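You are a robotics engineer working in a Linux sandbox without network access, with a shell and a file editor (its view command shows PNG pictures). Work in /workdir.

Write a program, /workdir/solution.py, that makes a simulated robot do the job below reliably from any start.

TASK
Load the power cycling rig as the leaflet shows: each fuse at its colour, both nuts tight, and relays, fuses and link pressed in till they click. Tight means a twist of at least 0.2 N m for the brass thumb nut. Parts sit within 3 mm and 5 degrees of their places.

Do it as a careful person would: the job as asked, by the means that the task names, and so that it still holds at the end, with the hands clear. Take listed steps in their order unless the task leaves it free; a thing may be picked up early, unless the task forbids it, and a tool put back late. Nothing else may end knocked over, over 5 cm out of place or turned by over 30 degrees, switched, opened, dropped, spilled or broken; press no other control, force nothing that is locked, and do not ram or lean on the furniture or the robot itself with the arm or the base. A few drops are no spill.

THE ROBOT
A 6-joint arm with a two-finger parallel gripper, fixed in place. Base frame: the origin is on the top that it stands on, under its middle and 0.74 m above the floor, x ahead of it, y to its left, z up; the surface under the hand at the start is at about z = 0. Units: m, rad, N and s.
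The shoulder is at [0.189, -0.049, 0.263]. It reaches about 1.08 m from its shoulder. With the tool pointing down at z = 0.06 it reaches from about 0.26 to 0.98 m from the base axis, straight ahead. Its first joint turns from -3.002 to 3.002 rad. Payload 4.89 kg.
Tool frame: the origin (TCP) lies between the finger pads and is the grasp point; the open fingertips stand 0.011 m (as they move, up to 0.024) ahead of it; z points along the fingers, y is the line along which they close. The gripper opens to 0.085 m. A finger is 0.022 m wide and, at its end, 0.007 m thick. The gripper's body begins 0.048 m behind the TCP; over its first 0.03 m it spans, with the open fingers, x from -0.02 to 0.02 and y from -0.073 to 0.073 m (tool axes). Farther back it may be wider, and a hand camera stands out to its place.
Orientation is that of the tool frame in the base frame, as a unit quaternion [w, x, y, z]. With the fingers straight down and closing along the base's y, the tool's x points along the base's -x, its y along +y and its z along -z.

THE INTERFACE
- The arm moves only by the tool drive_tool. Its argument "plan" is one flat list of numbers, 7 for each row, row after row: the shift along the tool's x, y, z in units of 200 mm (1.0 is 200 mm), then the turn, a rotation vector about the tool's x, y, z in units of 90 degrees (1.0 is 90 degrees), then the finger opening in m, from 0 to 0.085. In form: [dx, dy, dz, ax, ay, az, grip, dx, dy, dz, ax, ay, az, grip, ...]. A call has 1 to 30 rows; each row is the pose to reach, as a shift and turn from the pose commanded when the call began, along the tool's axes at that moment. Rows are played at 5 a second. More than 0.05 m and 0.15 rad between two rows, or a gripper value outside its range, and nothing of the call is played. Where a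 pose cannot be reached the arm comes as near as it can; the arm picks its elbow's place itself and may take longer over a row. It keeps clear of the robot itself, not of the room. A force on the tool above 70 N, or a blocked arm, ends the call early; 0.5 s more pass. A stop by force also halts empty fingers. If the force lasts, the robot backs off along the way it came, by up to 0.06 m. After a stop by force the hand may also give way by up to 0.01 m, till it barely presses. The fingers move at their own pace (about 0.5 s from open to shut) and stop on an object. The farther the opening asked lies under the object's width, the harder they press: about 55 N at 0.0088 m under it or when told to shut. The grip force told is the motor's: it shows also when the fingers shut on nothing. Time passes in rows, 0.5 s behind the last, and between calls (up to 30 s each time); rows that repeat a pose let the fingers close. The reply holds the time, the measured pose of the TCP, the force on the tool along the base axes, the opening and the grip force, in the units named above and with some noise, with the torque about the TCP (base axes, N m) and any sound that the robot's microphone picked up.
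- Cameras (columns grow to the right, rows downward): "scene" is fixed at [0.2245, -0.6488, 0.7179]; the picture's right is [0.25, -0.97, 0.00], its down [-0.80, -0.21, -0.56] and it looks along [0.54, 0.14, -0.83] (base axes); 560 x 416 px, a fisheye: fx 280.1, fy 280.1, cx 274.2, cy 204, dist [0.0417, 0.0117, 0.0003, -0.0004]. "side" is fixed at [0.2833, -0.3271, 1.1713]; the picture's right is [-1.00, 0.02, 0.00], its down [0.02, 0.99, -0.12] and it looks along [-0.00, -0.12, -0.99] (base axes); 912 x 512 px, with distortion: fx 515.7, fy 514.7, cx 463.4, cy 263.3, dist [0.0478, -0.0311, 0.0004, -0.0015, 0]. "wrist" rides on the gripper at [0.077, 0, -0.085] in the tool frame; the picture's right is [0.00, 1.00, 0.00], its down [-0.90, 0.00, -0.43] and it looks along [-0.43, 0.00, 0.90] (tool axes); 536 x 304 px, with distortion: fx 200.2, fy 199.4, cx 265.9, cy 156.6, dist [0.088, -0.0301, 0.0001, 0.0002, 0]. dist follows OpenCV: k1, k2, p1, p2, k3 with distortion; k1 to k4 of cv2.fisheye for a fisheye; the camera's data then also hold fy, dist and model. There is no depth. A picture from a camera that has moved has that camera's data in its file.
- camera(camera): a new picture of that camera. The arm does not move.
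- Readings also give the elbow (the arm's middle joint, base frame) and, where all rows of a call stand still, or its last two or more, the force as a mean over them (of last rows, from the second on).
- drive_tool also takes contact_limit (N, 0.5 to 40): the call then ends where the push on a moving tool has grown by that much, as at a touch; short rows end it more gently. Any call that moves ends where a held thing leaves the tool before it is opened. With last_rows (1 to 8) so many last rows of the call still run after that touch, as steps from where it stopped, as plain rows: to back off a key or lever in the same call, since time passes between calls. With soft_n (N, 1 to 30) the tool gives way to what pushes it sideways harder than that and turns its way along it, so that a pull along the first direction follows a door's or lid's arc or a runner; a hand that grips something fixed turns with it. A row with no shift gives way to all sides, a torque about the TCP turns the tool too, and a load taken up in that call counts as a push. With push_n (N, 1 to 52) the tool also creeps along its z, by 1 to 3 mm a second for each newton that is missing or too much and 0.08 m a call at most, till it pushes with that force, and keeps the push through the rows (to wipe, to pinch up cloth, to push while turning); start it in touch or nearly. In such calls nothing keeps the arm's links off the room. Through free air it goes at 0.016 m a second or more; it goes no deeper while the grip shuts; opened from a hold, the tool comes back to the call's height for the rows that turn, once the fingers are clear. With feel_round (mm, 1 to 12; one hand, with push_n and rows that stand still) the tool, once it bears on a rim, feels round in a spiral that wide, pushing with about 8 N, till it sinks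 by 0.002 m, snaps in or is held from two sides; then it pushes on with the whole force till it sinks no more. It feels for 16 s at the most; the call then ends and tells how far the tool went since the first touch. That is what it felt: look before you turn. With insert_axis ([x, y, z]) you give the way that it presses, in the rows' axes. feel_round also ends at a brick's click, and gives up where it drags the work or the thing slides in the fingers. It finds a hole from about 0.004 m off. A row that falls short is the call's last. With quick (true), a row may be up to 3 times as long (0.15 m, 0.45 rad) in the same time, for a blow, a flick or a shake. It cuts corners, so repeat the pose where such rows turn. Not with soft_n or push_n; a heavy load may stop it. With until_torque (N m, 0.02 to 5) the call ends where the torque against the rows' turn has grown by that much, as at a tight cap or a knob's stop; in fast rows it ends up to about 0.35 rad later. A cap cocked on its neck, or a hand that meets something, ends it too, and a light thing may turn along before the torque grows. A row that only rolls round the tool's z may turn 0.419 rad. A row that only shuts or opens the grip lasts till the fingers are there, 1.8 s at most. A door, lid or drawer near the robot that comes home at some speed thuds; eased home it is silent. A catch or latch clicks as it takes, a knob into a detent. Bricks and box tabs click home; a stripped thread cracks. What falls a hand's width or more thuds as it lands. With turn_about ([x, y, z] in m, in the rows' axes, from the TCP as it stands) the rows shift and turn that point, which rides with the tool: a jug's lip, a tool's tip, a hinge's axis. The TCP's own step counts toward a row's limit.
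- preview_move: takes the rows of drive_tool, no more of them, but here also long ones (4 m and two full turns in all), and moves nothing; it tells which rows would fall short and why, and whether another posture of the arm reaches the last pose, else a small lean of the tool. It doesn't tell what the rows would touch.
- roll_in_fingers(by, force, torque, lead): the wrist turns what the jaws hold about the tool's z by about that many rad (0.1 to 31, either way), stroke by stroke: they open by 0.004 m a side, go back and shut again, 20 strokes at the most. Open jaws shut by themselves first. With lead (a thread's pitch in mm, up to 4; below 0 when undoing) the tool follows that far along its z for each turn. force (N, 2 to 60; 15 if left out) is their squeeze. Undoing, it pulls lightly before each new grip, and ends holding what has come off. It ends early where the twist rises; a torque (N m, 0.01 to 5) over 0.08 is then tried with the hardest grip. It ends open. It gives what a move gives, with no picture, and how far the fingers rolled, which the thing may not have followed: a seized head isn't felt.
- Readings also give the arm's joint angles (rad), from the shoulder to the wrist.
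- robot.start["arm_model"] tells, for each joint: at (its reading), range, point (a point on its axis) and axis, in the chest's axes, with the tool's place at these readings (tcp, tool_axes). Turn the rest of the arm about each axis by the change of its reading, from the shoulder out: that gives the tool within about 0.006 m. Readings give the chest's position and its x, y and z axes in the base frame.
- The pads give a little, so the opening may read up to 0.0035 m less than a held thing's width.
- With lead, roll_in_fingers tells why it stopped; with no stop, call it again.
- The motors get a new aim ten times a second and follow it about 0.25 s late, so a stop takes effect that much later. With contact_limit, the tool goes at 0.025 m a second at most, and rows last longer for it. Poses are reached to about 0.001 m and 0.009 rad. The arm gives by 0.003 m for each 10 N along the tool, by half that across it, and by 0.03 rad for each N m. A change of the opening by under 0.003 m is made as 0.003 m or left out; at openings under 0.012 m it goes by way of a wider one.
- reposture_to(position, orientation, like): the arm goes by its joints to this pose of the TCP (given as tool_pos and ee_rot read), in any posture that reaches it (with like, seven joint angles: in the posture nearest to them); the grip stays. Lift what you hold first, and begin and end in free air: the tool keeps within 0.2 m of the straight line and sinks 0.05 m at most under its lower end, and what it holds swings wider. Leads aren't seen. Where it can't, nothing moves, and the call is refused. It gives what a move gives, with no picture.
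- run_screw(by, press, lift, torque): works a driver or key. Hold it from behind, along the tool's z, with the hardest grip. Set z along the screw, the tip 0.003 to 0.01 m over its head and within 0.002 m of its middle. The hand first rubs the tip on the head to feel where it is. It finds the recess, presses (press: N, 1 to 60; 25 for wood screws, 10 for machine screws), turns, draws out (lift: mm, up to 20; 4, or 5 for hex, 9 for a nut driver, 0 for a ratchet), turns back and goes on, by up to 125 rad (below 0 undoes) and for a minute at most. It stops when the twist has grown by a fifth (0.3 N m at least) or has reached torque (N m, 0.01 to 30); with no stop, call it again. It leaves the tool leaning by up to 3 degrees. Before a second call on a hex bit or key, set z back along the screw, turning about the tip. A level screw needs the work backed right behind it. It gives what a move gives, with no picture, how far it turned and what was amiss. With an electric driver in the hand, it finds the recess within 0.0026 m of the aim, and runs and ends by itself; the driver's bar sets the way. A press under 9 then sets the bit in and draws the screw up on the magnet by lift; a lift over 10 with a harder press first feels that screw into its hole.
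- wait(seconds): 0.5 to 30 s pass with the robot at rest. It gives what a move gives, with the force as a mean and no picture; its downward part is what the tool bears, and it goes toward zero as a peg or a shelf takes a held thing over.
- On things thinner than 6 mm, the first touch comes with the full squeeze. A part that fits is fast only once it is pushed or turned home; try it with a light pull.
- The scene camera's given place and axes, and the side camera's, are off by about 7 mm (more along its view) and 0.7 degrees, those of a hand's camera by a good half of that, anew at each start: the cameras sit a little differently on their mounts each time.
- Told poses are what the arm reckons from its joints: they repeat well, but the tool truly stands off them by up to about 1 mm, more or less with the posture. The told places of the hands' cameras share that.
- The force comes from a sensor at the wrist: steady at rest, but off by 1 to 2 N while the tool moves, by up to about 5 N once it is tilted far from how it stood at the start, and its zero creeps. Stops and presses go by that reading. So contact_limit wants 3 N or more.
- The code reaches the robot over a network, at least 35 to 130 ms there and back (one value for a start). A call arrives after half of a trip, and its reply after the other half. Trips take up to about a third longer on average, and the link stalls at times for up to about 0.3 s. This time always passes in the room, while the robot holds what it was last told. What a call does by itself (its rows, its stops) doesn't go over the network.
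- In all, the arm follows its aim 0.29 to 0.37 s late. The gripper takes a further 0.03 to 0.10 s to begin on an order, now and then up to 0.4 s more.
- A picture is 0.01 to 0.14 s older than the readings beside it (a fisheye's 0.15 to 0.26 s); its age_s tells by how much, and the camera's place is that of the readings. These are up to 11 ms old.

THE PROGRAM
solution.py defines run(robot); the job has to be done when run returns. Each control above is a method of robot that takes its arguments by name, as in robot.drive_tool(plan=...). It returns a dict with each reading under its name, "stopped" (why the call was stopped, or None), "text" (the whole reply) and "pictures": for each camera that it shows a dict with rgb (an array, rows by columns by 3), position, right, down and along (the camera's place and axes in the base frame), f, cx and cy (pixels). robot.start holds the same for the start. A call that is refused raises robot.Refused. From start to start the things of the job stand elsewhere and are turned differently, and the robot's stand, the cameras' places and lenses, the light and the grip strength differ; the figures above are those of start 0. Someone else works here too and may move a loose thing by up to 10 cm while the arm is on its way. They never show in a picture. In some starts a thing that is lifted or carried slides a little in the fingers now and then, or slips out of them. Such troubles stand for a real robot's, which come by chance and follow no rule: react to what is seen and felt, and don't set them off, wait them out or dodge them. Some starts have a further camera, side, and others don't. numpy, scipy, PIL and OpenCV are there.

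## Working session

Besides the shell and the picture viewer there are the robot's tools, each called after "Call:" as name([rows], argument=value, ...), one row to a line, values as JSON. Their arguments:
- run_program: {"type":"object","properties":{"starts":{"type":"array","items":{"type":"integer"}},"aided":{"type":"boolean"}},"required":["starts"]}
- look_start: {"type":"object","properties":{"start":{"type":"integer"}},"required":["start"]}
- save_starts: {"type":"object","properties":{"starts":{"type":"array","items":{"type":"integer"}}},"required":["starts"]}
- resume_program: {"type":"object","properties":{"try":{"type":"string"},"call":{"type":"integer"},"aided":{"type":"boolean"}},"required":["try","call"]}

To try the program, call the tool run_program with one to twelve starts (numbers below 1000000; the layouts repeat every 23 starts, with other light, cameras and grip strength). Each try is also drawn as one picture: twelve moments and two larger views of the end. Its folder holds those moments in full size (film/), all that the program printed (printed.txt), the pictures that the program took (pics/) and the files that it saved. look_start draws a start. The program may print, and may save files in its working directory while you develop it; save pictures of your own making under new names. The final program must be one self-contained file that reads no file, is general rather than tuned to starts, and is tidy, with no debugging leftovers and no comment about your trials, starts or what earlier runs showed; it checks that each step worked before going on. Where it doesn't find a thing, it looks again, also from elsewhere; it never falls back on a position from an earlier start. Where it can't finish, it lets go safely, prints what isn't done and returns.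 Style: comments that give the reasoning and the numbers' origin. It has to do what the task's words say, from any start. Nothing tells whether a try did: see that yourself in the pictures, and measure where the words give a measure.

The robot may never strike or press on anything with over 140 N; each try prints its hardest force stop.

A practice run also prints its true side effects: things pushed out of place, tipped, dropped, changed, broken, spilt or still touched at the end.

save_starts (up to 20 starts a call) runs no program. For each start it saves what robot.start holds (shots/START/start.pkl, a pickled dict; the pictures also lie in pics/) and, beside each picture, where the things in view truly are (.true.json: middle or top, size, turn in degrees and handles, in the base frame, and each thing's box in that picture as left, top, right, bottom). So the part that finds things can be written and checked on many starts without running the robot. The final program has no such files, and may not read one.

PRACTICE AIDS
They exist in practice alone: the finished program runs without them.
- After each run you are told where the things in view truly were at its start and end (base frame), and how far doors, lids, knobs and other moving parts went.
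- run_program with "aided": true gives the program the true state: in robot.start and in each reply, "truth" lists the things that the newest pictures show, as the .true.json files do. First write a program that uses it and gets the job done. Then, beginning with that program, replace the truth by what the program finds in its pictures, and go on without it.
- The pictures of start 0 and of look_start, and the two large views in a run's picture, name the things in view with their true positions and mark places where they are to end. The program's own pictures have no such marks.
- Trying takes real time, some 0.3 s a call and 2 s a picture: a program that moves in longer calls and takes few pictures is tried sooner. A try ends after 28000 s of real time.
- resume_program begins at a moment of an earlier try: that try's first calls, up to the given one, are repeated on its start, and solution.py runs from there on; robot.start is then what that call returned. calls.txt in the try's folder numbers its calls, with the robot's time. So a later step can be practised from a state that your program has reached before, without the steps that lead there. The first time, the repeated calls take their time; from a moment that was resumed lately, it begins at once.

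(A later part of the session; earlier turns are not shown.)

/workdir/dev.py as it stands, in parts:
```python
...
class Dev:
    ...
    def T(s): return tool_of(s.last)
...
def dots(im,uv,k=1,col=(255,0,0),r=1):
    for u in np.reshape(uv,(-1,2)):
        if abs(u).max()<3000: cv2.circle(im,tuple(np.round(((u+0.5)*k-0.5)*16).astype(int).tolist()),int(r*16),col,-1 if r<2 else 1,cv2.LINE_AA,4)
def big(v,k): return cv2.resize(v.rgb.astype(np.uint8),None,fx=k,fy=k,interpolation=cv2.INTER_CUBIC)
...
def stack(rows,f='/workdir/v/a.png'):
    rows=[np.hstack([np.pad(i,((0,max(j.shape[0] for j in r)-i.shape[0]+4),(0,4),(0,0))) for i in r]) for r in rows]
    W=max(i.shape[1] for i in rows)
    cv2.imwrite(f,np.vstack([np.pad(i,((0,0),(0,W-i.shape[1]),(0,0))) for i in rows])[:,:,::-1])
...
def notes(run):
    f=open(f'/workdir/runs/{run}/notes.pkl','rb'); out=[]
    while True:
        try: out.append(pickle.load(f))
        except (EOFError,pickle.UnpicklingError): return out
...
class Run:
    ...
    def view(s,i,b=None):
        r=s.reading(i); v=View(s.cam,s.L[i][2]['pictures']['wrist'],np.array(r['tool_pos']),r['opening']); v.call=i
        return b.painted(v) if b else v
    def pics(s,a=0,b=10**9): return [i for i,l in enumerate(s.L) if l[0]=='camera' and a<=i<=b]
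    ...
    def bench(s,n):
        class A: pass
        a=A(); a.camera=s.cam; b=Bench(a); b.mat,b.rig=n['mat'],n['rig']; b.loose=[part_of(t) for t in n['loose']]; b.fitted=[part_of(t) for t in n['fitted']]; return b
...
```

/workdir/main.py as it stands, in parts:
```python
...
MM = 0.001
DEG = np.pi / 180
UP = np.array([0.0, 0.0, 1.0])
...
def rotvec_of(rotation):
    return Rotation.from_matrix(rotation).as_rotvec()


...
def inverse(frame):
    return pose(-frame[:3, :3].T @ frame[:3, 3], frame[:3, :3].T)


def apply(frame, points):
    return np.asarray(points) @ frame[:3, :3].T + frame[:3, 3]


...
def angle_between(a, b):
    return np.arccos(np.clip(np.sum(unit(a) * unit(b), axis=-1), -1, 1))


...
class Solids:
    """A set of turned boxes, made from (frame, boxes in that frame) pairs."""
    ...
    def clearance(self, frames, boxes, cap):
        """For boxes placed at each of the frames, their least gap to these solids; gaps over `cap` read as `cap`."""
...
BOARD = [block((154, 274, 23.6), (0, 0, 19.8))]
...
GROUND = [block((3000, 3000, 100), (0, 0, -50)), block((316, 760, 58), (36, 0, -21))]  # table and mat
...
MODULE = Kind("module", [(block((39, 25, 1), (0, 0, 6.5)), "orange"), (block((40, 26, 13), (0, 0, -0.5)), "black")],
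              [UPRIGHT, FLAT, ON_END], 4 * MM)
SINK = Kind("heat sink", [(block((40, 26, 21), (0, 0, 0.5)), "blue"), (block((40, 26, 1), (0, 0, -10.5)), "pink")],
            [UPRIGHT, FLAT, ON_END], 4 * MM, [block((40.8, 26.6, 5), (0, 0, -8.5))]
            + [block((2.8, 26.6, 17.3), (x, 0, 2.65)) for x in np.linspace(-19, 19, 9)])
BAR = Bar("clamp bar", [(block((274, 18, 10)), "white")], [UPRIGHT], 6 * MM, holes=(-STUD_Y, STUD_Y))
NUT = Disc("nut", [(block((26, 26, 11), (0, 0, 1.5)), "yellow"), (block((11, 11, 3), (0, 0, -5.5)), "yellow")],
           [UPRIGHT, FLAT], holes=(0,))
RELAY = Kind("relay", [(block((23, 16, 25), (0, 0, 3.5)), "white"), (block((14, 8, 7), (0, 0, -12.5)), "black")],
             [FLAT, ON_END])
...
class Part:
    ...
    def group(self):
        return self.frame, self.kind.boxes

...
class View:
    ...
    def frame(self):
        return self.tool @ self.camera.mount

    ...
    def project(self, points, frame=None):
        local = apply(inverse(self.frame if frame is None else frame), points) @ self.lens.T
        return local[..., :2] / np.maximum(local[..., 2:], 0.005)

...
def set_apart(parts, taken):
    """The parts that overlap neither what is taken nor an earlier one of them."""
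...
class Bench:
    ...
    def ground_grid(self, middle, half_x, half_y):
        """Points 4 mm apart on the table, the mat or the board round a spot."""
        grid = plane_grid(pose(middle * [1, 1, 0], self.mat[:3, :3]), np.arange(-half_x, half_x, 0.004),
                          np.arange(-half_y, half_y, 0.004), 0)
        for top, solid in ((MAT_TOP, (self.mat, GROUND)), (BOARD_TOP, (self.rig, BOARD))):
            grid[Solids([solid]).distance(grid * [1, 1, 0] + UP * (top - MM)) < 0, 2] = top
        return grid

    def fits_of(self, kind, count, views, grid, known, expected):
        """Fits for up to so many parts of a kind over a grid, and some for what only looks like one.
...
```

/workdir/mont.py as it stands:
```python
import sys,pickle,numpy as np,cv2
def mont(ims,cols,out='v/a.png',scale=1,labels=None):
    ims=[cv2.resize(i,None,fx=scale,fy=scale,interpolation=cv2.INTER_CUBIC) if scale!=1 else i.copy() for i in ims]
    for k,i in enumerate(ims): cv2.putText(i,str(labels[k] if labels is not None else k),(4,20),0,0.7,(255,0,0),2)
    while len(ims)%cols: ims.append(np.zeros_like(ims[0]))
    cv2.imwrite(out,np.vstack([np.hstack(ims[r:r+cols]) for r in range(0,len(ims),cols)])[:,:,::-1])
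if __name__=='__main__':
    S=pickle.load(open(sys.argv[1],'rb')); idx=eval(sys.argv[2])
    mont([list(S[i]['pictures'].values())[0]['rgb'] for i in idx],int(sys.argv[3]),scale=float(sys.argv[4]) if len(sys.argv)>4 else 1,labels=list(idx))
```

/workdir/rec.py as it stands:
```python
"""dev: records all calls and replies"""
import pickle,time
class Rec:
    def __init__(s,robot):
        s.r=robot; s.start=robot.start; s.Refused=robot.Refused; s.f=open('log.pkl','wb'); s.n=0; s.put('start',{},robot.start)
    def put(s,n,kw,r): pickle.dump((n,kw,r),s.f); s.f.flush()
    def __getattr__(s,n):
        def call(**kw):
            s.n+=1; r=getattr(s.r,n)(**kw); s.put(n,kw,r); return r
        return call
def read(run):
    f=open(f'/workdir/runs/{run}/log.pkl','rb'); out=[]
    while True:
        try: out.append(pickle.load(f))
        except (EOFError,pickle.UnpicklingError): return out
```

```bash
cd /workdir && python3 - <<'E'
import glob,re,collections,numpy as np
D=collections.defaultdict(list); P=collections.defaultdict(list)
for f in sorted(glob.glob('/workdir/runs/0[234]*/notes.txt')):
    if f[14:17]<'023': continue
    last=None; pr={}
    for l in open(f):
        m=re.search(r" move (.*?) (-?\d+\.?\d*) (\S+) (\S+)$",l.strip())
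        if m: last=m.group(1); lean=m.group(4)
        m=re.search(r" pressed (\S+) ?(.*)",l)
        if m: pr[last]=(m.group(1),m.group(2),lean); P[last.split()[-1]].append(float(m.group(1))) if m.group(2) else 0
        m=re.search(r"inspect (.*?) (-?\d+\.?\d*) \[(.*?)\] (\S+)",l)
        if m:
            k=m.group(1).split()[-1]; k='nut' if k in '12' else k
            t=float(m.group(4)); t=min(t,180-t); z=float(m.group(3).split()[2])
            D[k].append((t,z))
            if t>3.4 and k in('relay','fuse','link','module','sink'): print(f[14:-10],l.strip().split(' ',3)[3],pr.get(m.group(1)))
for k,v in D.items(): v=np.array(v); print(k,len(v),'tilt',np.percentile(v[:,0],[50,90,97,100]).round(1),'z',np.percentile(v[:,1],[0,10,50,90,100]).round(1))
for k,v in P.items(): print(k,len(v),np.percentile(v,[0,10,50,90,97,100]).round(1))
E
```

```text
023_start59 inspect channel 2's module 1.02 [0.1 -0.1 0.3] 4.09 ('0.163', '', '15')
023_start63 inspect channel 2's relay 0.814 [-0.3 -0.3 0.6] 3.87 ('0.578', 'snap', '65')
023_start65 inspect channel 3's module 1.04 [0.0 -0.4 -0.5] 3.8 ('-0.141', '', '0')
023_start71 inspect channel 4's heat sink 1.01 [-0.8 0.8 -1.9] 5.79 ('-0.507', '', '15')
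023_start71 inspect channel 3's relay 0.881 [-0.4 -0.0 -0.5] 4.99 ('0.898', 'snap', '65')
023_start74 inspect channel 3's relay 0.819 [0.7 -0.1 1.3] 3.53 ('-0.105', 'snap', '5')
027_start97 inspect channel 2's relay 0.757 [-0.0 -0.1 -0.3] 3.83 ('-0.0794', 'snap', '55')
040_start1220 inspect channel 2's relay 0.769 [0.0 -0.5 0.3] 4.19 ('0.441', 'snap', '55')
040_start139 inspect channel 3's module 0.793 [-0.8 0.3 -0.4] 4.12 ('-0.86', '', '15')
040_start139 inspect channel 1's relay 0.802 [0.2 0.4 -0.3] 3.55 ('-0.187', 'snap', '65')
040_start139 inspect channel 2's relay 0.858 [-1.5 -0.4 0.2] 6.15 ('1.22', 'snap', '60')
040_start139 inspect channel 2's relay 0.787 [-1.6 -0.3 -0.3] 5.74 ('1.22', 'snap', '60')
040_start139 inspect channel 4's relay 0.793 [-1.2 -0.1 1.1] 8.37 ('5.13', 'snap', '65')
040_start139 inspect channel 4's relay 0.808 [-0.8 -0.0 1.7] 10.3 ('5.13', 'snap', '65')
module 76 tilt [1.3 2.9 3.6 4.1] z [-0.6 -0.4  0.   0.4  0.6]
sink 96 tilt [0.4 0.9 1.3 5.8] z [-1.9 -0.4 -0.1  0.3  0.8]
bar 19 tilt [1.2 2.9 4.9 7.1] z [-1.2 -0.9 -0.6 -0.3  0.3]
nut 71 tilt [1.4 3.5 4.3 7.2] z [-7.2 -6.4 -0.9  0.4  0.9]
relay 71 tilt [ 1.   3.8  6.1 10.3] z [-0.9 -0.5 -0.1  0.4  1.7]
fuse 75 tilt [0.8 1.8 2.7 3.4] z [-1.2 -0.8 -0.2  0.3  4.7]
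link 21 tilt [0.8 1.4 1.6 1.8] z [-0.8 -0.7 -0.4 -0.1  0. ]
relay 69 [-0.9 -0.3  0.2  1.   2.1  5.1]
fuse 75 [-1.6 -0.4  0.1  0.9  1.8  2.5]
link 21 [-5.2 -3.1 -0.4  0.2  0.8  1. ]
```

```bash
cd /workdir && sed -n 100,140p dev.py; grep -n -A14 "^831 " runs/040_start139/notes.txt | cut -d' ' -f1,4- | head -16;  grep -A14 "^1186 .*hover" runs/040_start139/notes.txt | cut -d' ' -f1,4- | head -16; cat src/65_grasp.py
```

```text
K={k.name:k for k in KIT}
def notes(run):
    f=open(f'/workdir/runs/{run}/notes.pkl','rb'); out=[]
    while True:
        try: out.append(pickle.load(f))
        except (EOFError,pickle.UnpicklingError): return out
def part_of(t): return Part(K[t[0]],t[1],t[2])
class Run:
    def __init__(s,run):
        s.name=run=os.path.basename(glob.glob(f'/workdir/runs/{run}')[0]); s.L=rec.read(run); s.N=notes(run); st=s.L[0][2]; s.cam=Camera(st['pictures']['wrist'],tool_of(st))
        if s.N: s.cam.mount_error=s.N[-1]['mount']; s.cam.white=s.N[-1]['white']
    def reading(s,i):
        while s.L[i][0] in('camera','preview_move'): i-=1
        return s.L[i][2]
    def view(s,i,b=None):
        r=s.reading(i); v=View(s.cam,s.L[i][2]['pictures']['wrist'],np.array(r['tool_pos']),r['opening']); v.call=i
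        return b.painted(v) if b else v
    def pics(s,a=0,b=10**9): return [i for i,l in enumerate(s.L) if l[0]=='camera' and a<=i<=b]
    def tagged(s,tag): return [n for n in s.N if n['tag']==tag]
    def at(s,call,tag=None): return [n for n in s.N if n['call']==call and tag in(None,n['tag'])][0]
    def bench(s,n):
        class A: pass
        a=A(); a.camera=s.cam; b=Bench(a); b.mat,b.rig=n['mat'],n['rig']; b.loose=[part_of(t) for t in n['loose']]; b.fitted=[part_of(t) for t in n['fitted']]; return b
def crop(v,part=None,k=4,r=40,at=None,col=(255,0,0),frame=None):
    im=big(v,k); f=frame if frame is not None else (part.frame if part else None)
    if part is not None:
        E=part.kind.edges; eye=apply(inverse(f),v.frame[:3,3]); d=eye-E[:,:3]
        E=E[np.maximum((d*E[:,6:9]).sum(1),(d*E[:,9:12]).sum(1))>0]; E=E[~part.kind.core.hide(E[:,:3],eye)]; dots(im,v.project(apply(f,E[:,:3])),k,r=0.7,col=col)
    c=v.project(f[:3,3] if at is None else at).round().astype(int); c=np.clip(c,r,[535-r,303-r])
    return im[(c[1]-r)*k:(c[1]+r)*k,(c[0]-r)*k:(c[0]+r)*k]
196:831 follow [-0.1 -0.0 0.0]
197:831 hover 0.514 [0.2 0.0 0.2] [-0.0 2.1 0.0]
198-834 stage [-0.1 -0.5 6.0] [-0.1 -2.1 6.8]  [-0.0 0.1 2.8 1.6 1.4 5.9]
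199-835 stage [-0.1 -0.4 5.7] [-1.7 -0.6 11.4]  [0.3 0.2 3.2 -4.4 2.9 1.4]
200-836 stage [-0.1 -0.7 5.3] [0.1 1.6 16.6]  [0.4 -0.2 3.5 -1.9 2.8 -2.1]
201-837 stage [-0.1 -0.3 3.6] [-0.6 1.6 20.6]  [0.5 -0.3 3.4 -1.1 5.2 -0.5]
202-838 stage [0.0 -0.2 1.2] [1.7 1.0 21.5] snap [0.5 -0.5 3.4 -2.8 5.6 0.3]
203-839 stage [0.0 -0.2 1.2] [1.7 0.2 19.1] snap [0.3 -0.6 3.5 -4.1 3.2 0.1]
204-840 pressed 1.22 snap
205-851 TROUBLE the relay isn't where it was 
206-898 survey 7 13
207-907 follow [0.2 0.0 0.0]
208-907 inspect channel 1's relay 0.802 [0.2 0.4 -0.3] 3.55
209-907 inspect channel 2's relay 0.858 [-1.5 -0.4 0.2] 6.15
210-916 follow [0.2 0.2 0.0]
211-916 inspect channel 2's relay 0.787 [-1.6 -0.3 -0.3] 5.74
1186 hover 0.581 [-0.1 -0.0 -0.0] [0.0 1.2 -0.0]
1189 stage [-1.2 0.1 10.7] [-6.6 0.4 6.4]  [0.4 -0.0 2.6 -1.4 5.4 -1.2]
1190 stage [-1.4 -0.1 10.3] [-5.0 0.1 10.2]  [1.1 -0.2 2.9 -0.3 6.5 -0.8]
1191 stage [-1.6 -0.0 9.8] [-2.8 2.6 16.5]  [1.4 -0.5 2.9 -0.0 5.4 -1.5]
1192 stage [-2.0 0.2 9.1] [0.7 0.9 21.2]  [1.3 -0.6 2.9 -2.1 4.6 -0.9]
1193 stage [-1.7 0.3 8.4] [2.3 -1.1 24.1]  [1.5 -0.6 3.2 -5.0 5.6 1.6]
1194 stage [-1.9 0.7 5.5] [4.5 -2.2 24.4] snap [1.5 -0.4 3.1 -5.7 2.9 2.6]
1195 stage [-1.4 0.2 5.1] [2.0 -0.9 18.4] snap [1.7 -0.6 3.1 -4.1 5.3 3.1]
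1196 pressed 5.13 snap
1207 follow [-0.2 -0.1 0.0]
1207 inspect channel 3's relay 0.773 [0.1 -0.2 -0.6] 0.93
1207 inspect channel 4's relay 0.793 [-1.2 -0.1 1.1] 8.37
1216 follow [0.2 0.0 0.0]
1216 inspect channel 4's relay 0.808 [-0.8 -0.0 1.7] 10.3
1216 TROUBLE channel 4's relay isn't in its place 
# ---------------------------------------------------------------- choosing a grasp

# A way to hold a part: the tool's pose in the part's frame, the width held, how good that is (about 0 to 15),
# which of the WAYS it is, and the gap between each open finger and the part.
GRASP = np.dtype([("tool", float, (4, 4)), ("width", float), ("worth", float), ("way", int), ("play", float)])
# The hand's turns in a part's frame: closing along each axis, either way round, and coming from every 5 degrees.
WAYS = np.array([pose(rotation=np.roll(turn([0, angle, 0]) @ np.diag([sign, sign, 1]), axis - 1, 0))
                 for axis in range(3) for sign in (1, -1) for angle in np.arange(0, 360, 5) * DEG])
HOVER = 0.045  # the hand comes in from this far
TIGHT, ROOMY = 0.7 * MM, 3 * MM  # the least gap to anything else, about the arm's accuracy, and one that is ample
TAKING, LETTING_GO = (6 * MM, 4 * MM, 2.2 * MM), 2.5 * MM  # the gaps that the open fingers may have


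def pad_cover(points, across, along):
    """Middle, spread and area of the points (x, z) that a pad covers, with its end's middle at each place of a grid."""
    # The pad's outer millimetre doesn't count, since the hand may be that far off.
    beside = np.abs(points[:, 0] - across[:, None]) < PAD_HALF_WIDTH - MM
    behind = np.abs(points[:, 1] - along[:, None] + PAD_LENGTH / 2) < PAD_LENGTH / 2 - MM
    count, *sums = (((beside * weights) @ behind.T).ravel() for weights in (1.0, *points.T, np.sum(points ** 2, 1)))
    x, z, squares = np.array(sums) / np.maximum(count, 1)
    return np.column_stack([x, z]), np.sqrt(np.maximum(squares - x * x - z * z, 0)), count


@functools.lru_cache(500)
def grasps_of(kind, way):
    """The places where the pads hold a kind of part firmly, with the hand turned one of the WAYS."""
    rotation, axis = WAYS[way][:3, :3], np.abs(WAYS[way][:3, 1]).argmax()
    if kind.size[axis] > FULL_OPENING:
        return np.zeros(0, GRASP)
    plane = rotation[:, [0, 2]]
    body = kind.middle @ plane
    reach = min(kind.size.max() // 0.004 * 2, 40)
    across, along = body[0] + np.arange(-reach, reach + 1, 2) * MM, body[1] + np.arange(-12, 25) * MM
    places = np.array(list(itertools.product(across, along)))
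    middles, spreads, counts = zip(*[pad_cover(kind.contacts(axis, side) @ plane, across, along) for side in (0, 1)])
    # A wide patch bears most twist. It should lie in the pad's middle and the part's, and face its fellow.
    worth = (np.minimum(*spreads) / MM + 0.25 * np.sqrt(np.maximum(*counts)) - 2 * (axis == 2)
             - 0.10 * np.linalg.norm(middles[0] - places + [0, 8 * MM], axis=1) / MM
             - 0.12 * np.linalg.norm(middles[0] - body, axis=1) / MM
             - 0.50 * np.linalg.norm(middles[0] - middles[1], axis=1) / MM)
    firm = (worth > -1) & (np.minimum(*counts) > 3)
    grasps = np.zeros(firm.sum(), GRASP)
    grasps["tool"], grasps["width"], grasps["worth"], grasps["way"] = WAYS[way], kind.size[axis], worth[firm], way
    grasps["tool"][:, :3, 3] = (places[firm] - [0, fingertip(kind.size[axis])]) @ plane.T
    return grasps


def grasps_for(kind, wanted):
    return np.concatenate([np.zeros(0, GRASP)] + [grasps_of(kind, way) for way in np.flatnonzero(wanted)])


def lean_of(tools):
    return angle_between(tools[..., :3, 2], -UP)


def backed_off(tools, distance=HOVER):
    """The hand drawn back from a part: upwards, as far as that slides the pads along its faces."""
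    out, closing = tools.copy(), tools[..., :3, 1]
    out[..., :3, 3] += distance * unit(UP - closing * closing[..., 2:])
    return out


def pad_room(grasps, frame, solids):
    """The gap between the solids and the pads of each grasp, shut on a part at `frame`."""
    room = np.zeros(len(grasps))
    for width in np.unique(grasps["width"]):
        these = grasps["width"] == width
        room[these] = solids.clearance(frame @ grasps["tool"][these], hand_boxes(width)[:2], ROOMY)
    return room


def rated(grasps, frame, solids, plays=()):
    """The grasps that the hand can take on a part at `frame`, with the room there added to their worth.

    With `plays` the best of those is chosen for each; without, the fingers are only to let go."""
    near, around = solids.near(frame[:3, 3], 0.15), solids.near(frame[:3, 3], 0.4)
    shut, tools = pad_room(grasps, frame, near), frame @ grasps["tool"]
    reach = np.minimum(joint_room(tools), joint_room(backed_off(tools)))
    kept = [grasps[:0]]
    for width in np.unique(grasps["width"]):
        these = (grasps["width"] == width) & (shut > TIGHT) & (reach > 0.03)
        some = grasps[these]
        # Play between the open fingers and the part is of use only as far as there is room outside them too.
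        rooms = np.array([np.minimum(near.clearance(tools[these], hand_boxes(width + 2 * play), ROOMY), 0.6 * play)
                          for play in plays or [LETTING_GO]])
        room = np.min([rooms.max(0), shut[these], back_clearance(tools[these], around, 3 * ROOMY) / 3], 0)
        if plays:
            some["play"] = np.take(plays, rooms.argmax(0))
        # Near a joint's end, or leaning far, the arm is less sure to go where it is told.
        some["worth"] += (3 * np.sqrt(np.maximum(room, 0) / MM) + 8 * np.minimum(reach[these], 0.3)
                          - (lean_of(tools[these]) / (40 * DEG)) ** 2)
        kept.append(some[room > TIGHT])
    return np.concatenate(kept)


def best_per_way(grasps, count=1):
    """The best few grasps for each turn of the hand."""
    grasps = grasps[np.lexsort([-grasps["worth"], grasps["way"]])]
    return grasps[np.arange(len(grasps)) - np.searchsorted(grasps["way"], grasps["way"]) < count]


# A part is taken at `start` and let go at `goal`; `place` is None if that is only a spot on the mat.
Move = collections.namedtuple("Move", "start grasp goal place")
STEEPEST_TAKE = 55 * DEG
FIRM = 2  # a grasp worth less than this carries a part, but wouldn't bear the push that fits it


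def fitting_moves(part, place, rig, solids):
    """The moves that take a part straight to its place, best first."""
    kind, moves = part.kind, []
    for start, goal in itertools.product(part.frame @ kind.spins, rig @ place.frame @ kind.twins):
        there = goal @ WAYS
        # The fingers close level and the camera isn't underneath, so that it sees the part over its place.
        grasps = grasps_for(kind, (lean_of(start @ WAYS) < STEEPEST_TAKE) & (lean_of(there) < place.steepest)
                            & (np.abs(there[:, 2, 1]) < 0.1) & (there[:, 2, 0] > -0.12))
        in_tool = np.einsum("nji,ncj->nci", grasps["tool"][:, :3, :3], kind.corners - grasps["tool"][:, None, :3, 3])
        in_sight = np.max((in_tool - CAMERA[:3, 3]) @ [1, 0, -np.tan(SIGHT_AHEAD)], 1, initial=-1) < 0
        grasps = rated(rated(grasps[in_sight & (grasps["worth"] > FIRM)], goal, solids), start, solids, TAKING)
        moves += [Move(start, grasp, goal, place) for grasp in best_per_way(grasps)]
    return sorted(moves, key=lambda move: -move.grasp["worth"])


def taking_ways(part, solids, random):
    """Start poses with the better grasps there: square to the part's faces first, then ever more askew.

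    A hand that comes askew opens wider and takes the part by its corners; that does for moving it aside."""
    for skew in np.linspace(0, 30, 16) * DEG:
        start = nudged(part.frame, np.r_[0, 0, 0, skew * unit(random.normal(size=3))])
        plays = [play + 0.45 * np.sin(skew) * np.median(part.kind.size) for play in TAKING]
        grasps = rated(grasps_for(part.kind, lean_of(start @ WAYS) < STEEPEST_TAKE), start, solids, plays)
        if len(grasps):
            yield start, grasps


def putting_moves(kind, rests, start, grasps, spot, solids):
    """For each way that a part is to rest at a spot on the mat, the best move that puts it there; best first."""
    moves, ground = [], Solids([(pose(spot), GROUND[:1])])
    for lying in [rest @ twin[:3, :3] for rest in rests for twin in kind.twins]:
        level = resting(kind, spot, lying)
        some = grasps[lean_of(level @ grasps["tool"]) < 60 * DEG]
        some = best_per_way(some[pad_room(some, level, ground) > 1.5 * MM], 2)
        for yaw in np.arange(0, 360, 30) * DEG:
            goal = resting(kind, spot, yawed(yaw) @ lying)
            fit = rated(some, goal, solids)
            if len(fit) and solids.clearance(shifted(goal, UP * 0.006)[None], kind.boxes, 0.006)[0] > 0.005:
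                fit["worth"] -= (goal[2, 3] - spot[2]) / (4 * MM)  # what stands tall may topple as the fingers open
                moves.append(Move(start, fit[fit["worth"].argmax()], goal, None))
    return sorted(moves, key=lambda move: -move.grasp["worth"])
```

```bash
cd /workdir && export OMP_NUM_THREADS=1 OPENBLAS_NUM_THREADS=1; cat > t88.py <<'E'
from dev import *
rows=[]
for run,call in (('040_start139',851),('040_start139',925),('040_start139',990),('040_start1220',814),('040_start2011',770),('040_start2011',827)):
    R=Run(run); k=[i for i,n in enumerate(R.N) if n['call']==call and n['tag']=='TROUBLE'][0]; n=R.N[k]; before=R.N[k-1]
    b=R.bench(before); a=R.bench(n); pics=R.pics(before['call']+1,call)
    print(run,call,pics)
    for nm,x in(('before',b),('after',a)):
        print(' ',nm,[('%.2f'%p.merit,(apply(inverse(b.mat),p.frame[:3,3])/MM).round().tolist(),round(angle_between(p.frame[:3,2],UP)/DEG)) for p in x.loose if p.kind is RELAY])
    row=[]
    for c in pics[-3:]:
        v=R.view(c); im=big(v,1)
        for p in b.loose:
            if p.kind is RELAY: dots(im,v.project(p.frame[:3,3]),1,r=22)
        cv2.putText(im,'%s %d'%(run[4:],c),(5,290),0,0.7,(255,0,0),2); row.append(im)
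    rows.append(row)
stack(rows)
E
python3 t88.py
```

```text
040_start139 851 [845, 848, 851]
  before [('0.69', [103.0, 216.0, 21.0], 90), ('0.76', [127.0, 291.0, 17.0], 87), ('0.73', [-13.0, 96.0, 57.0], 112)]
  after [('0.76', [127.0, 291.0, 17.0], 87), ('0.88', [103.0, 216.0, 22.0], 91)]
040_start139 925 [919, 922, 925]
  before [('0.68', [-99.0, 146.0, 20.0], 72), ('0.66', [127.0, 291.0, 17.0], 86)]
  after [('0.66', [127.0, 291.0, 17.0], 86)]
040_start139 990 [983, 986, 990]
  before [('0.68', [127.0, 292.0, 17.0], 82), ('0.62', [102.0, 216.0, 22.0], 80)]
  after [('0.75', [127.0, 292.0, 16.0], 87)]
040_start1220 814 [808, 811, 814]
  before [('0.68', [-94.0, 147.0, 23.0], 90)]
  after []
040_start2011 770 [746, 749, 752, 755, 758, 761, 764, 767, 770]
  before [('1.02', [36.0, 358.0, 15.0], 90), ('0.95', [59.0, 199.0, 16.0], 91), ('0.88', [23.0, 265.0, 16.0], 90), ('0.66', [170.0, -343.0, 17.0], 81)]
  after [('1.02', [36.0, 358.0, 15.0], 90), ('0.95', [59.0, 199.0, 16.0], 91), ('0.88', [23.0, 265.0, 16.0], 90), ('0.63', [96.0, -355.0, 17.0], 94)]
040_start2011 827 [820, 824, 827]
  before [('0.94', [59.0, 199.0, 16.0], 90), ('0.92', [23.0, 265.0, 16.0], 91), ('0.89', [35.0, 357.0, 16.0], 91), ('0.82', [188.0, 268.0, 25.0], 6)]
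  after [('0.94', [59.0, 199.0, 16.0], 90), ('0.92', [23.0, 265.0, 16.0], 91), ('0.89', [35.0, 357.0, 16.0], 91)]
```

View /workdir/v/a.png

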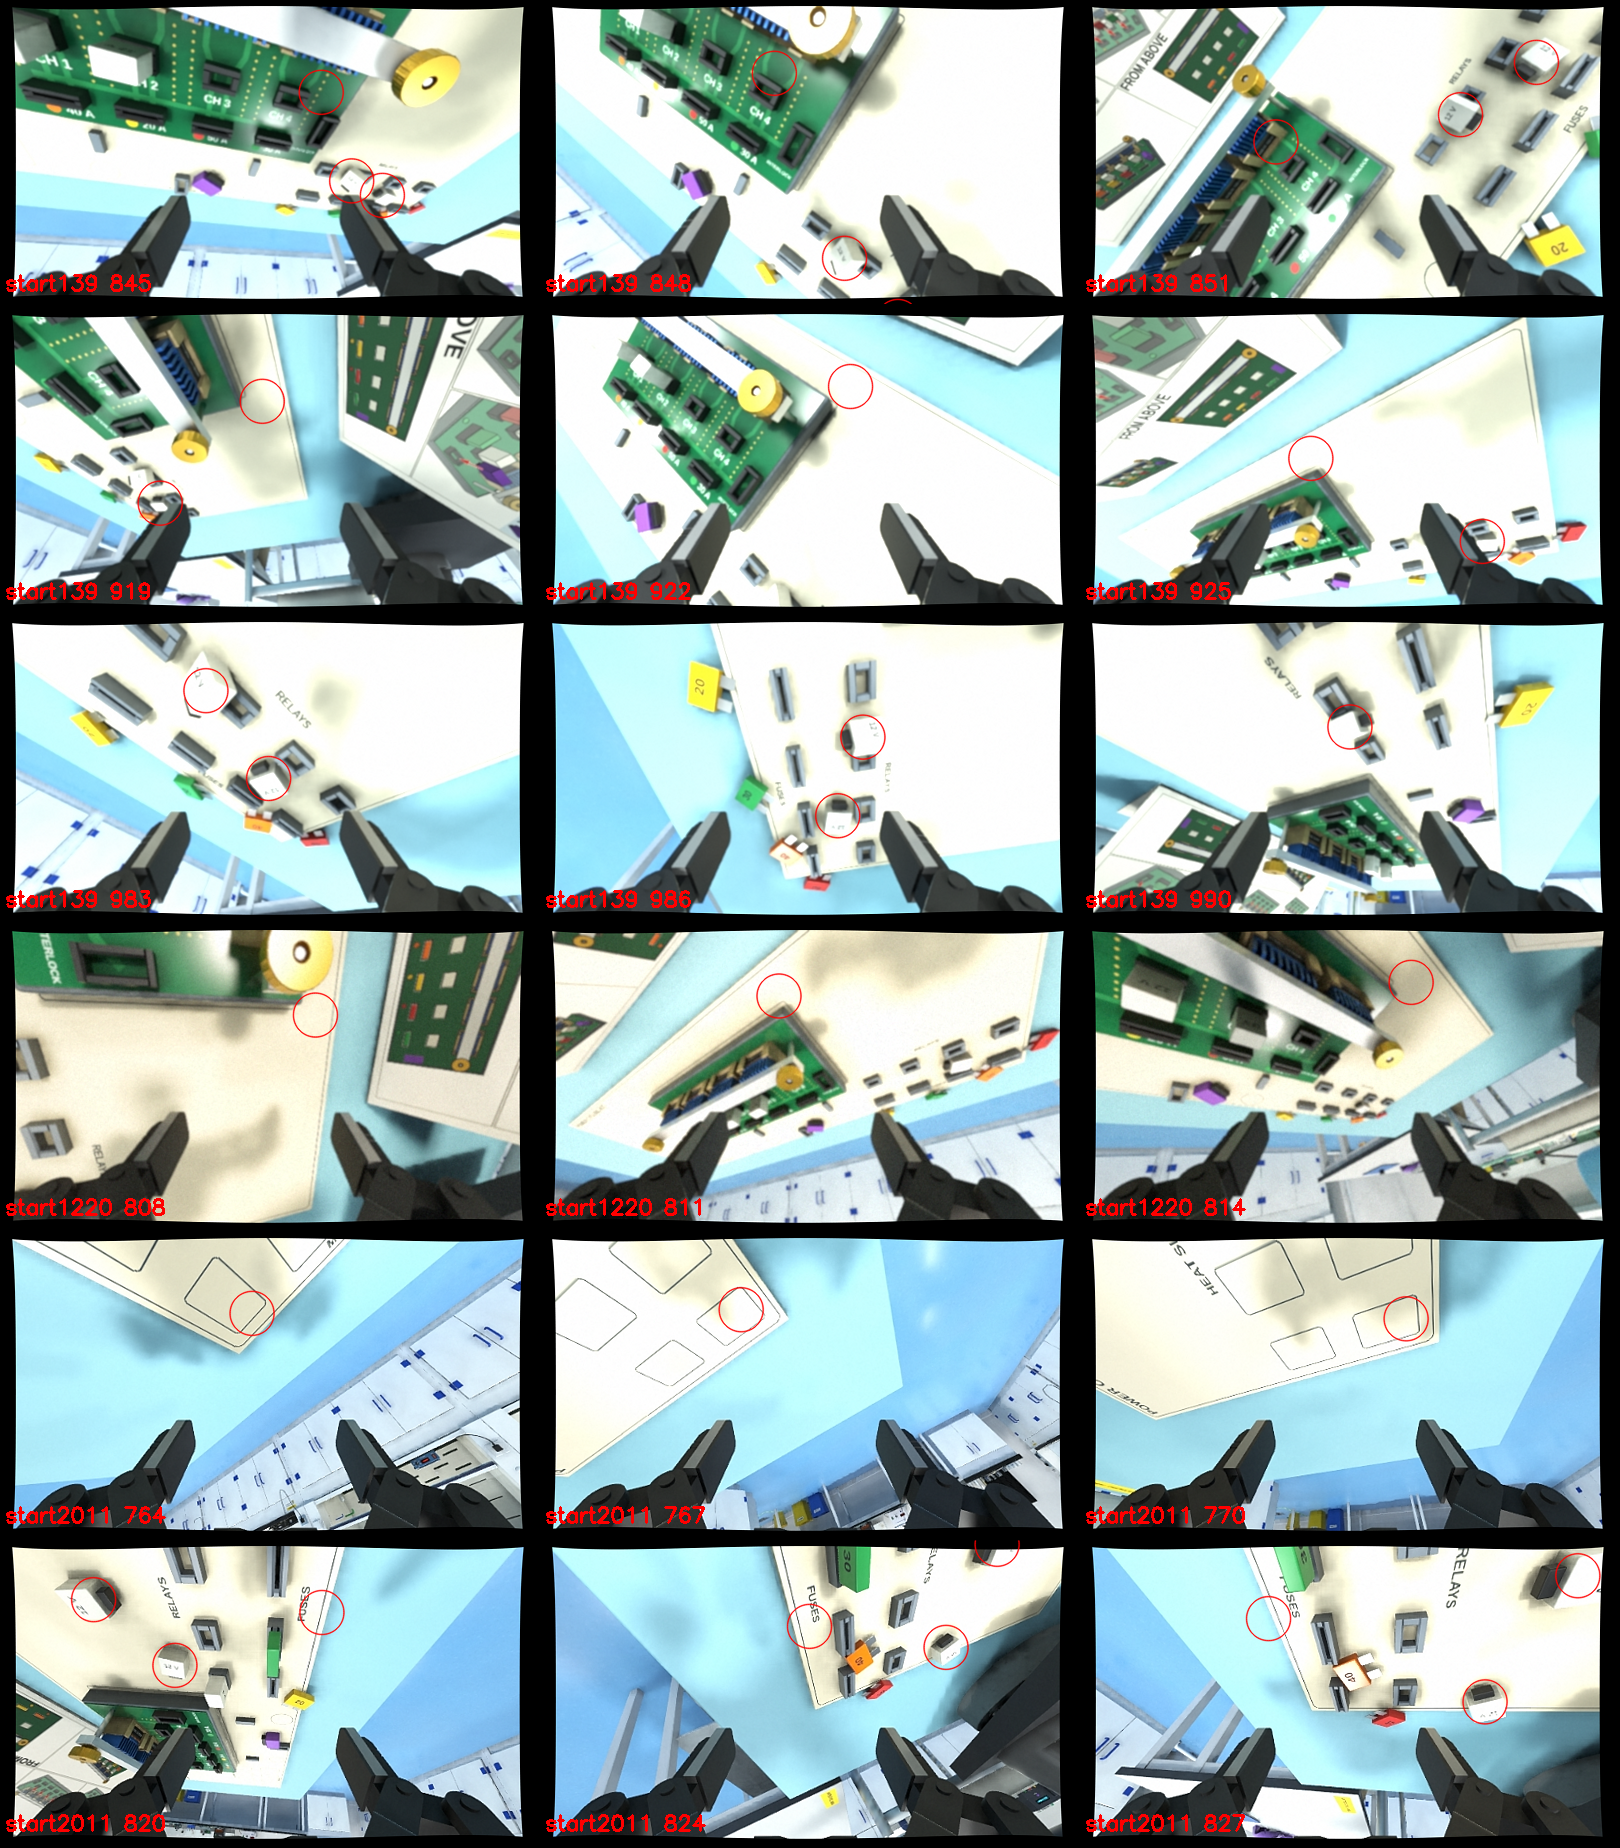

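```bash
cd /workdir && export OMP_NUM_THREADS=1 OPENBLAS_NUM_THREADS=1; cat src/10_model.py; cat > t89.py <<'E'
"""relay fits in the bright runs: real and ghost; usage TAG [runs]"""
from dev import *
import main
def flat(x): return [y for z in x for y in flat(z)] if isinstance(x,list) and x and isinstance(x[0],list) else x
def cases(R):
    real=[]; last=None
    for n in R.N:
        if n['tag']=='close': last=n
        if n['tag']=='grip' and last and last['args'][0]=='relay' and abs(n['args'][0]-n['args'][1])<0.002: real.append((last['keep'][0][1],n['call']))
    for k,n in enumerate(R.N):
        nrel=sum(t[0]=='relay' for t in n['fitted'])
        if nrel==4: continue
        if n['tag']=='survey': yield n,'survey',[c for _,c in n['keep']],None,[f for f,c in real if c>n['call']]
        if n['tag']=='close' and n['args'][0]=='relay': yield n,'close',[c for _,c in n['keep'][1]],n['keep'][0][1],[f for f,c in real if c>n['call']]
        if n['tag']=='TROUBLE' and "relay isn't where" in n['args'][0] and R.N[k-1]['tag']!='pregrasp':
            pics=R.pics(R.N[k-1]['call']+1,n['call'])[:3]; old=[t for t in R.N[k-1]['loose'] if t[0]=='relay' and not any(u[0]=='relay' and np.linalg.norm((u[1]-t[1])[:3,3])<0.01 for u in n['loose'])]
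            if old: yield n,'lost',pics,old[0][1],[f for f,c in real if c>n['call']]
if __name__=='__main__':
    out=[]
    for run in sys.argv[2:] or ('040_start139','040_start1220','040_start2011'):
        R=Run(run)
        for n,what,pics,frame,real in cases(R):
            b=R.bench(n); b.colours=['orange','yellow','red','green']; V=[R.view(c,b) for c in pics]; t0=time.time()
            grid=b.ground_grid(apply(b.mat,[0.07,0,0]),0.2,0.52) if frame is None else b.ground_grid(frame[:3,3],0.05,0.05)
            known=[Part(p.kind,b.rig@p.frame) for p in b.fitted]; count=4-sum(p.kind is RELAY for p in b.fitted)
            others=[p for p in b.loose if p.kind is not RELAY]
            fits=b.fits_of(RELAY,count,V,grid,known+[p for p in others if p.kind in(MODULE,SINK,BAR,NUT) and p.merit>0.9],[] if frame is None else [Part(RELAY,frame)])
            G=Solids([(b.mat,GROUND),(b.rig,BOARD)])
            for p in fits: p.merit+=0.04*min(G.clearance(p.frame[None],p.kind.boxes,0)[0]/MM+2,0)
            fits=set_apart(sorted([p for p in fits if p.merit>0.4],key=lambda p:-p.merit),[p.group for p in known+others]); s=''
            for p in fits:
                d=[np.linalg.norm((p.frame-f)[:3,3]) for f in real]+[9]; good=min(d)<0.008
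                a=min(np.linalg.norm(rotvec_of((p.frame@t)[:3,:3].T@real[np.argmin(d)][:3,:3])) for t in RELAY.twins)/DEG if good else 0
                s+=' %s%.2f%s'%('' if good else 'g',p.merit,'(%d)'%a if a>8 else ''); out.append((run,n['call'],what,pics,p.frame,p.merit,good and a<15,good))
            print(run[9:],n['call'],what,count,s,'%.0fs'%(time.time()-t0),flush=True)
    pickle.dump(out,open(f'v/rel_{sys.argv[1]}.pkl','wb'))
E
time python3 t89.py v0
```

```text
# ---------------------------------------------------------------- the hand

PAD_HALF_WIDTH, PAD_LENGTH, FULL_OPENING = 0.011, 0.0375, 0.085


def fingertip(opening):
    """How far the fingertips stand ahead of the TCP: 11 mm open, 24 mm shut, on the links' arc."""
    return np.sqrt(0.0575 ** 2 - (opening / 2 - 0.0057) ** 2) - 0.033


def hand_boxes(opening):
    """Low and high corners of the fingers' links and the palm in the tool frame, the two pads first."""
    inner, tip = opening / 2 / MM, fingertip(opening) / MM
    side = [((-11, inner, tip - 37.5), (11, inner + 7, tip)),
            ((-8, inner + 7, tip - 44), (8, inner + 13, tip - 6)),
            ((-14, inner, tip - 56), (14, inner + 15, tip - 38)),
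            ((-14, inner + 15, tip - 58), (14, inner + 34, tip - 44)),
            ((-20, min(inner, 20), -70), (20, inner + 20, tip - 48)),
            ((-14, inner + 20, -90), (14, inner / 3 + 62, tip - 56))]
    boxes = [np.sort(np.array(box) * [1, sign, 1], 0) for box in side for sign in (1, -1)]
    return np.array(boxes + [((-20, -32, -70), (20, 32, -48))]) * MM


# Behind the palm: the gripper's body, the box on its back, the camera with its arm, and the wrist.
BACK_OF_HAND = np.array([((-38, -38, -150), (38, 38, -70)), ((-60, -19, -125), (-35, 19, -85)),
                         ((63, -16, -120), (103, 16, -80)), ((35, -16, -150), (90, 16, -115)),
                         ((-45, -45, -300), (45, 45, -150))]) * MM


# ---------------------------------------------------------------- the rig and its mat

# All measured in the hand camera's pictures. The rig frame lies on the table under the board's middle,
# x towards the fuses, y along the channels. The mat's frame is the rig's as first seen.
BOARD_TOP, MAT_TOP = 0.0316, 0.008
CHANNELS = np.array([-84, -28, 28, 84])  # mm
POCKET_X, RELAY_X, FUSE_X, STUD_Y = -46, 6, 50, 126  # mm
HOLDER_YS = (178, 235, 292, 349)  # mm
VIA_PITCH = 6 * MM
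VIAS = np.array([(x, y + side, 31.6) for y in CHANNELS for side in (-22, 22) for x in range(-18, 37, 6)]) * MM
COLOUR_DOTS = np.array([(68, y - 12, 31.6) for y in CHANNELS]) * MM

BOARD = [block((154, 274, 23.6), (0, 0, 19.8))]
POCKETS = ([block((27, 41, 4), (POCKET_X, y, 33.6)) for y in CHANNELS]
           + [block((34, 3.5, 23), (POCKET_X, y + end, 43.2)) for y in CHANNELS for end in (-22.25, 22.25)]
           + [block((3.5, 10.5, 23), (POCKET_X + side, y + end, 43.2))
              for y in CHANNELS for end in (-18.75, 18.75) for side in (-15.25, 15.25)])
STUDS = [block((6, 6, 61), (POCKET_X, y, 62.1)) for y in (-STUD_Y, STUD_Y)]
SOCKETS = ([block((19, 25, 8), (RELAY_X, y, 35.6)) for y in CHANNELS]
           + [block((11, 34, 12), (FUSE_X, y, 37.6)) for y in CHANNELS] + [block((35, 17, 8), (30, 126, 35.6))])
HOLDERS = ([block((19, 25, 9), (100, y, 12.5)) for y in HOLDER_YS]
           + [block((11, 34, 13), (156, y, 14.5)) for y in HOLDER_YS]
           + [block((35, 17, 10), (173, 0, 13))] + [block((30, 9, 8), (120, y, 12)) for y in (-84.5, 84.5)])
GROUND = [block((3000, 3000, 100), (0, 0, -50)), block((316, 760, 58), (36, 0, -21))]  # table and mat
# The leaflet, an A3 board, leans back by 30 degrees behind the mat. This slab holds it wherever it stands there.
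LEAFLET_FOOT = pose([-0.132, 0, 0], turn([0, -29 * DEG, 0]))
LEAFLET = [block((100, 600, 300), (-50, 0, 150))]
PEGBOARD = [block((100, 3000, 2000), (-570, 0, 1000))]  # the bench's back wall
# No part gets into or behind the leaflet, nor far back beside it; but its pictures and edges pass for parts there.
OUT_OF_BOUNDS = [block((400, 600, 1000), (-332, 0, 0)), block((1000, 3000, 1000), (-750, 0, 0))]
ROBOT_STAND = [block((300, 400, 94), (-5, 0, 47))]  # in the base frame, with the margin that the robot keeps itself
# As high as a loose part can stand. The hand travels above it, so a part that was moved unseen isn't struck.
BLANKET = [block((3000, 3000, 88))]
139 50 survey 4  0.83 0.73 0.72(167) 0.70 g0.43 11s
139 120 survey 4  0.86 0.70 0.66 0.64 g0.48 g0.41 g0.41 10s
139 514 survey 4  0.80 0.78 0.69(8) 0.62(25) 12s
139 710 close 4  0.69 4s
139 778 survey 4  0.87 0.68(11) 0.67(9) 0.67 g0.41 11s
139 787 close 4  0.81 0.81 2s
139 819 close 3  0.65 3s
139 851 lost 2  3s
139 898 survey 2  0.66(8) g0.64 0.52(90) g0.47 13s
139 925 lost 2  1s
139 980 survey 2  0.67 0.66(11) g0.41 11s
139 990 lost 2  0.43(65) 2s
139 1038 survey 2  g0.69 0.64(8) g0.60 0.47(22) g0.41 13s
139 1047 close 2  0.75 3s
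139 1107 survey 2  0.73 0.69 g0.54 11s
139 1116 close 2  0.75 2s
139 1149 close 1  0.79 g0.41 3s
139 1174 close 1  0.63 3s
139 1263 survey 1  0.85 g0.63 g0.50 g0.48 15s
139 1273 close 1  0.84 g0.52 2s
1220 50 survey 4  0.89 0.87 0.72 0.69 g0.57 g0.50 g0.40 8s
1220 116 survey 4  0.74(84) 0.69 0.61(89) g0.58 0.54(41) g0.51 g0.45 g0.41 7s
1220 644 close 4  0.60 2s
1220 679 close 3  0.68 2s
1220 730 survey 3  0.68 g0.68 0.65 0.54(17) 10s
1220 748 close 3  0.67 1s
1220 781 close 2  0.78 2s
1220 814 lost 1  g0.57 g0.45 2s
1220 869 survey 1  0.69 g0.56 14s
1220 887 close 1  0.80 3s
2011 50 survey 4  1.00 0.98 0.92 g0.85 0.78 g0.58 g0.51 g0.51 11s
2011 128 survey 4  1.01 0.98 0.89 g0.73 g0.58 g0.55 g0.53 g0.51 10s
2011 306 survey 4  0.94 0.92 0.85 0.81 g0.66 g0.56 g0.56 g0.49 g0.46 g0.40 12s
2011 644 survey 4  1.01 0.94 0.89 g0.59 g0.57 g0.56 g0.55 g0.54 g0.48 g0.44 g0.42 11s
2011 770 lost 4  g0.55 g0.47 1s
2011 817 survey 4  0.92 0.91 0.89 g0.81 0.73 g0.69 g0.61 g0.53 g0.51 g0.48 g0.44 11s
2011 827 lost 4  g0.48 g0.41 1s
2011 883 survey 4  1.00 0.92 0.88 g0.63 g0.63 g0.58 g0.56 g0.51 g0.49 14s
2011 893 close 4  g0.59 g0.58 g0.50 1s
2011 945 survey 4  0.96 0.94 0.90 g0.85 g0.83 0.76 g0.62 g0.53 g0.52 g0.50 g0.48 14s
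2011 954 close 4  g0.76 1s
2011 1016 survey 4  1.05 0.96 0.86 0.78 g0.59 g0.59 g0.54 g0.47 g0.45 g0.42 g0.41 g0.40 17s
2011 1025 close 4  0.72 0.65(31) g0.53 g0.41 3s
2011 1085 survey 4  0.93 0.92 0.89 0.89 g0.75 g0.66 g0.58 g0.48 g0.45 g0.45 g0.40 g0.40 15s
2011 1094 close 4  1.03 0.92 g0.65 2s
2011 1127 close 3  0.98 0.89 g0.40 3s
2011 1195 survey 3  1.04 1.00 0.91 g0.56 g0.51 g0.51 g0.49 g0.47 g0.44 14s
2011 1213 close 3  1.04 1s
2011 1248 close 2  0.85 3s
2011 1279 close 2  0.77 3s
2011 1313 close 1  0.91 2s
2011 1336 close 1  0.81 4s
real	6m16.345s
user	6m16.509s
sys	0m1.936s
```

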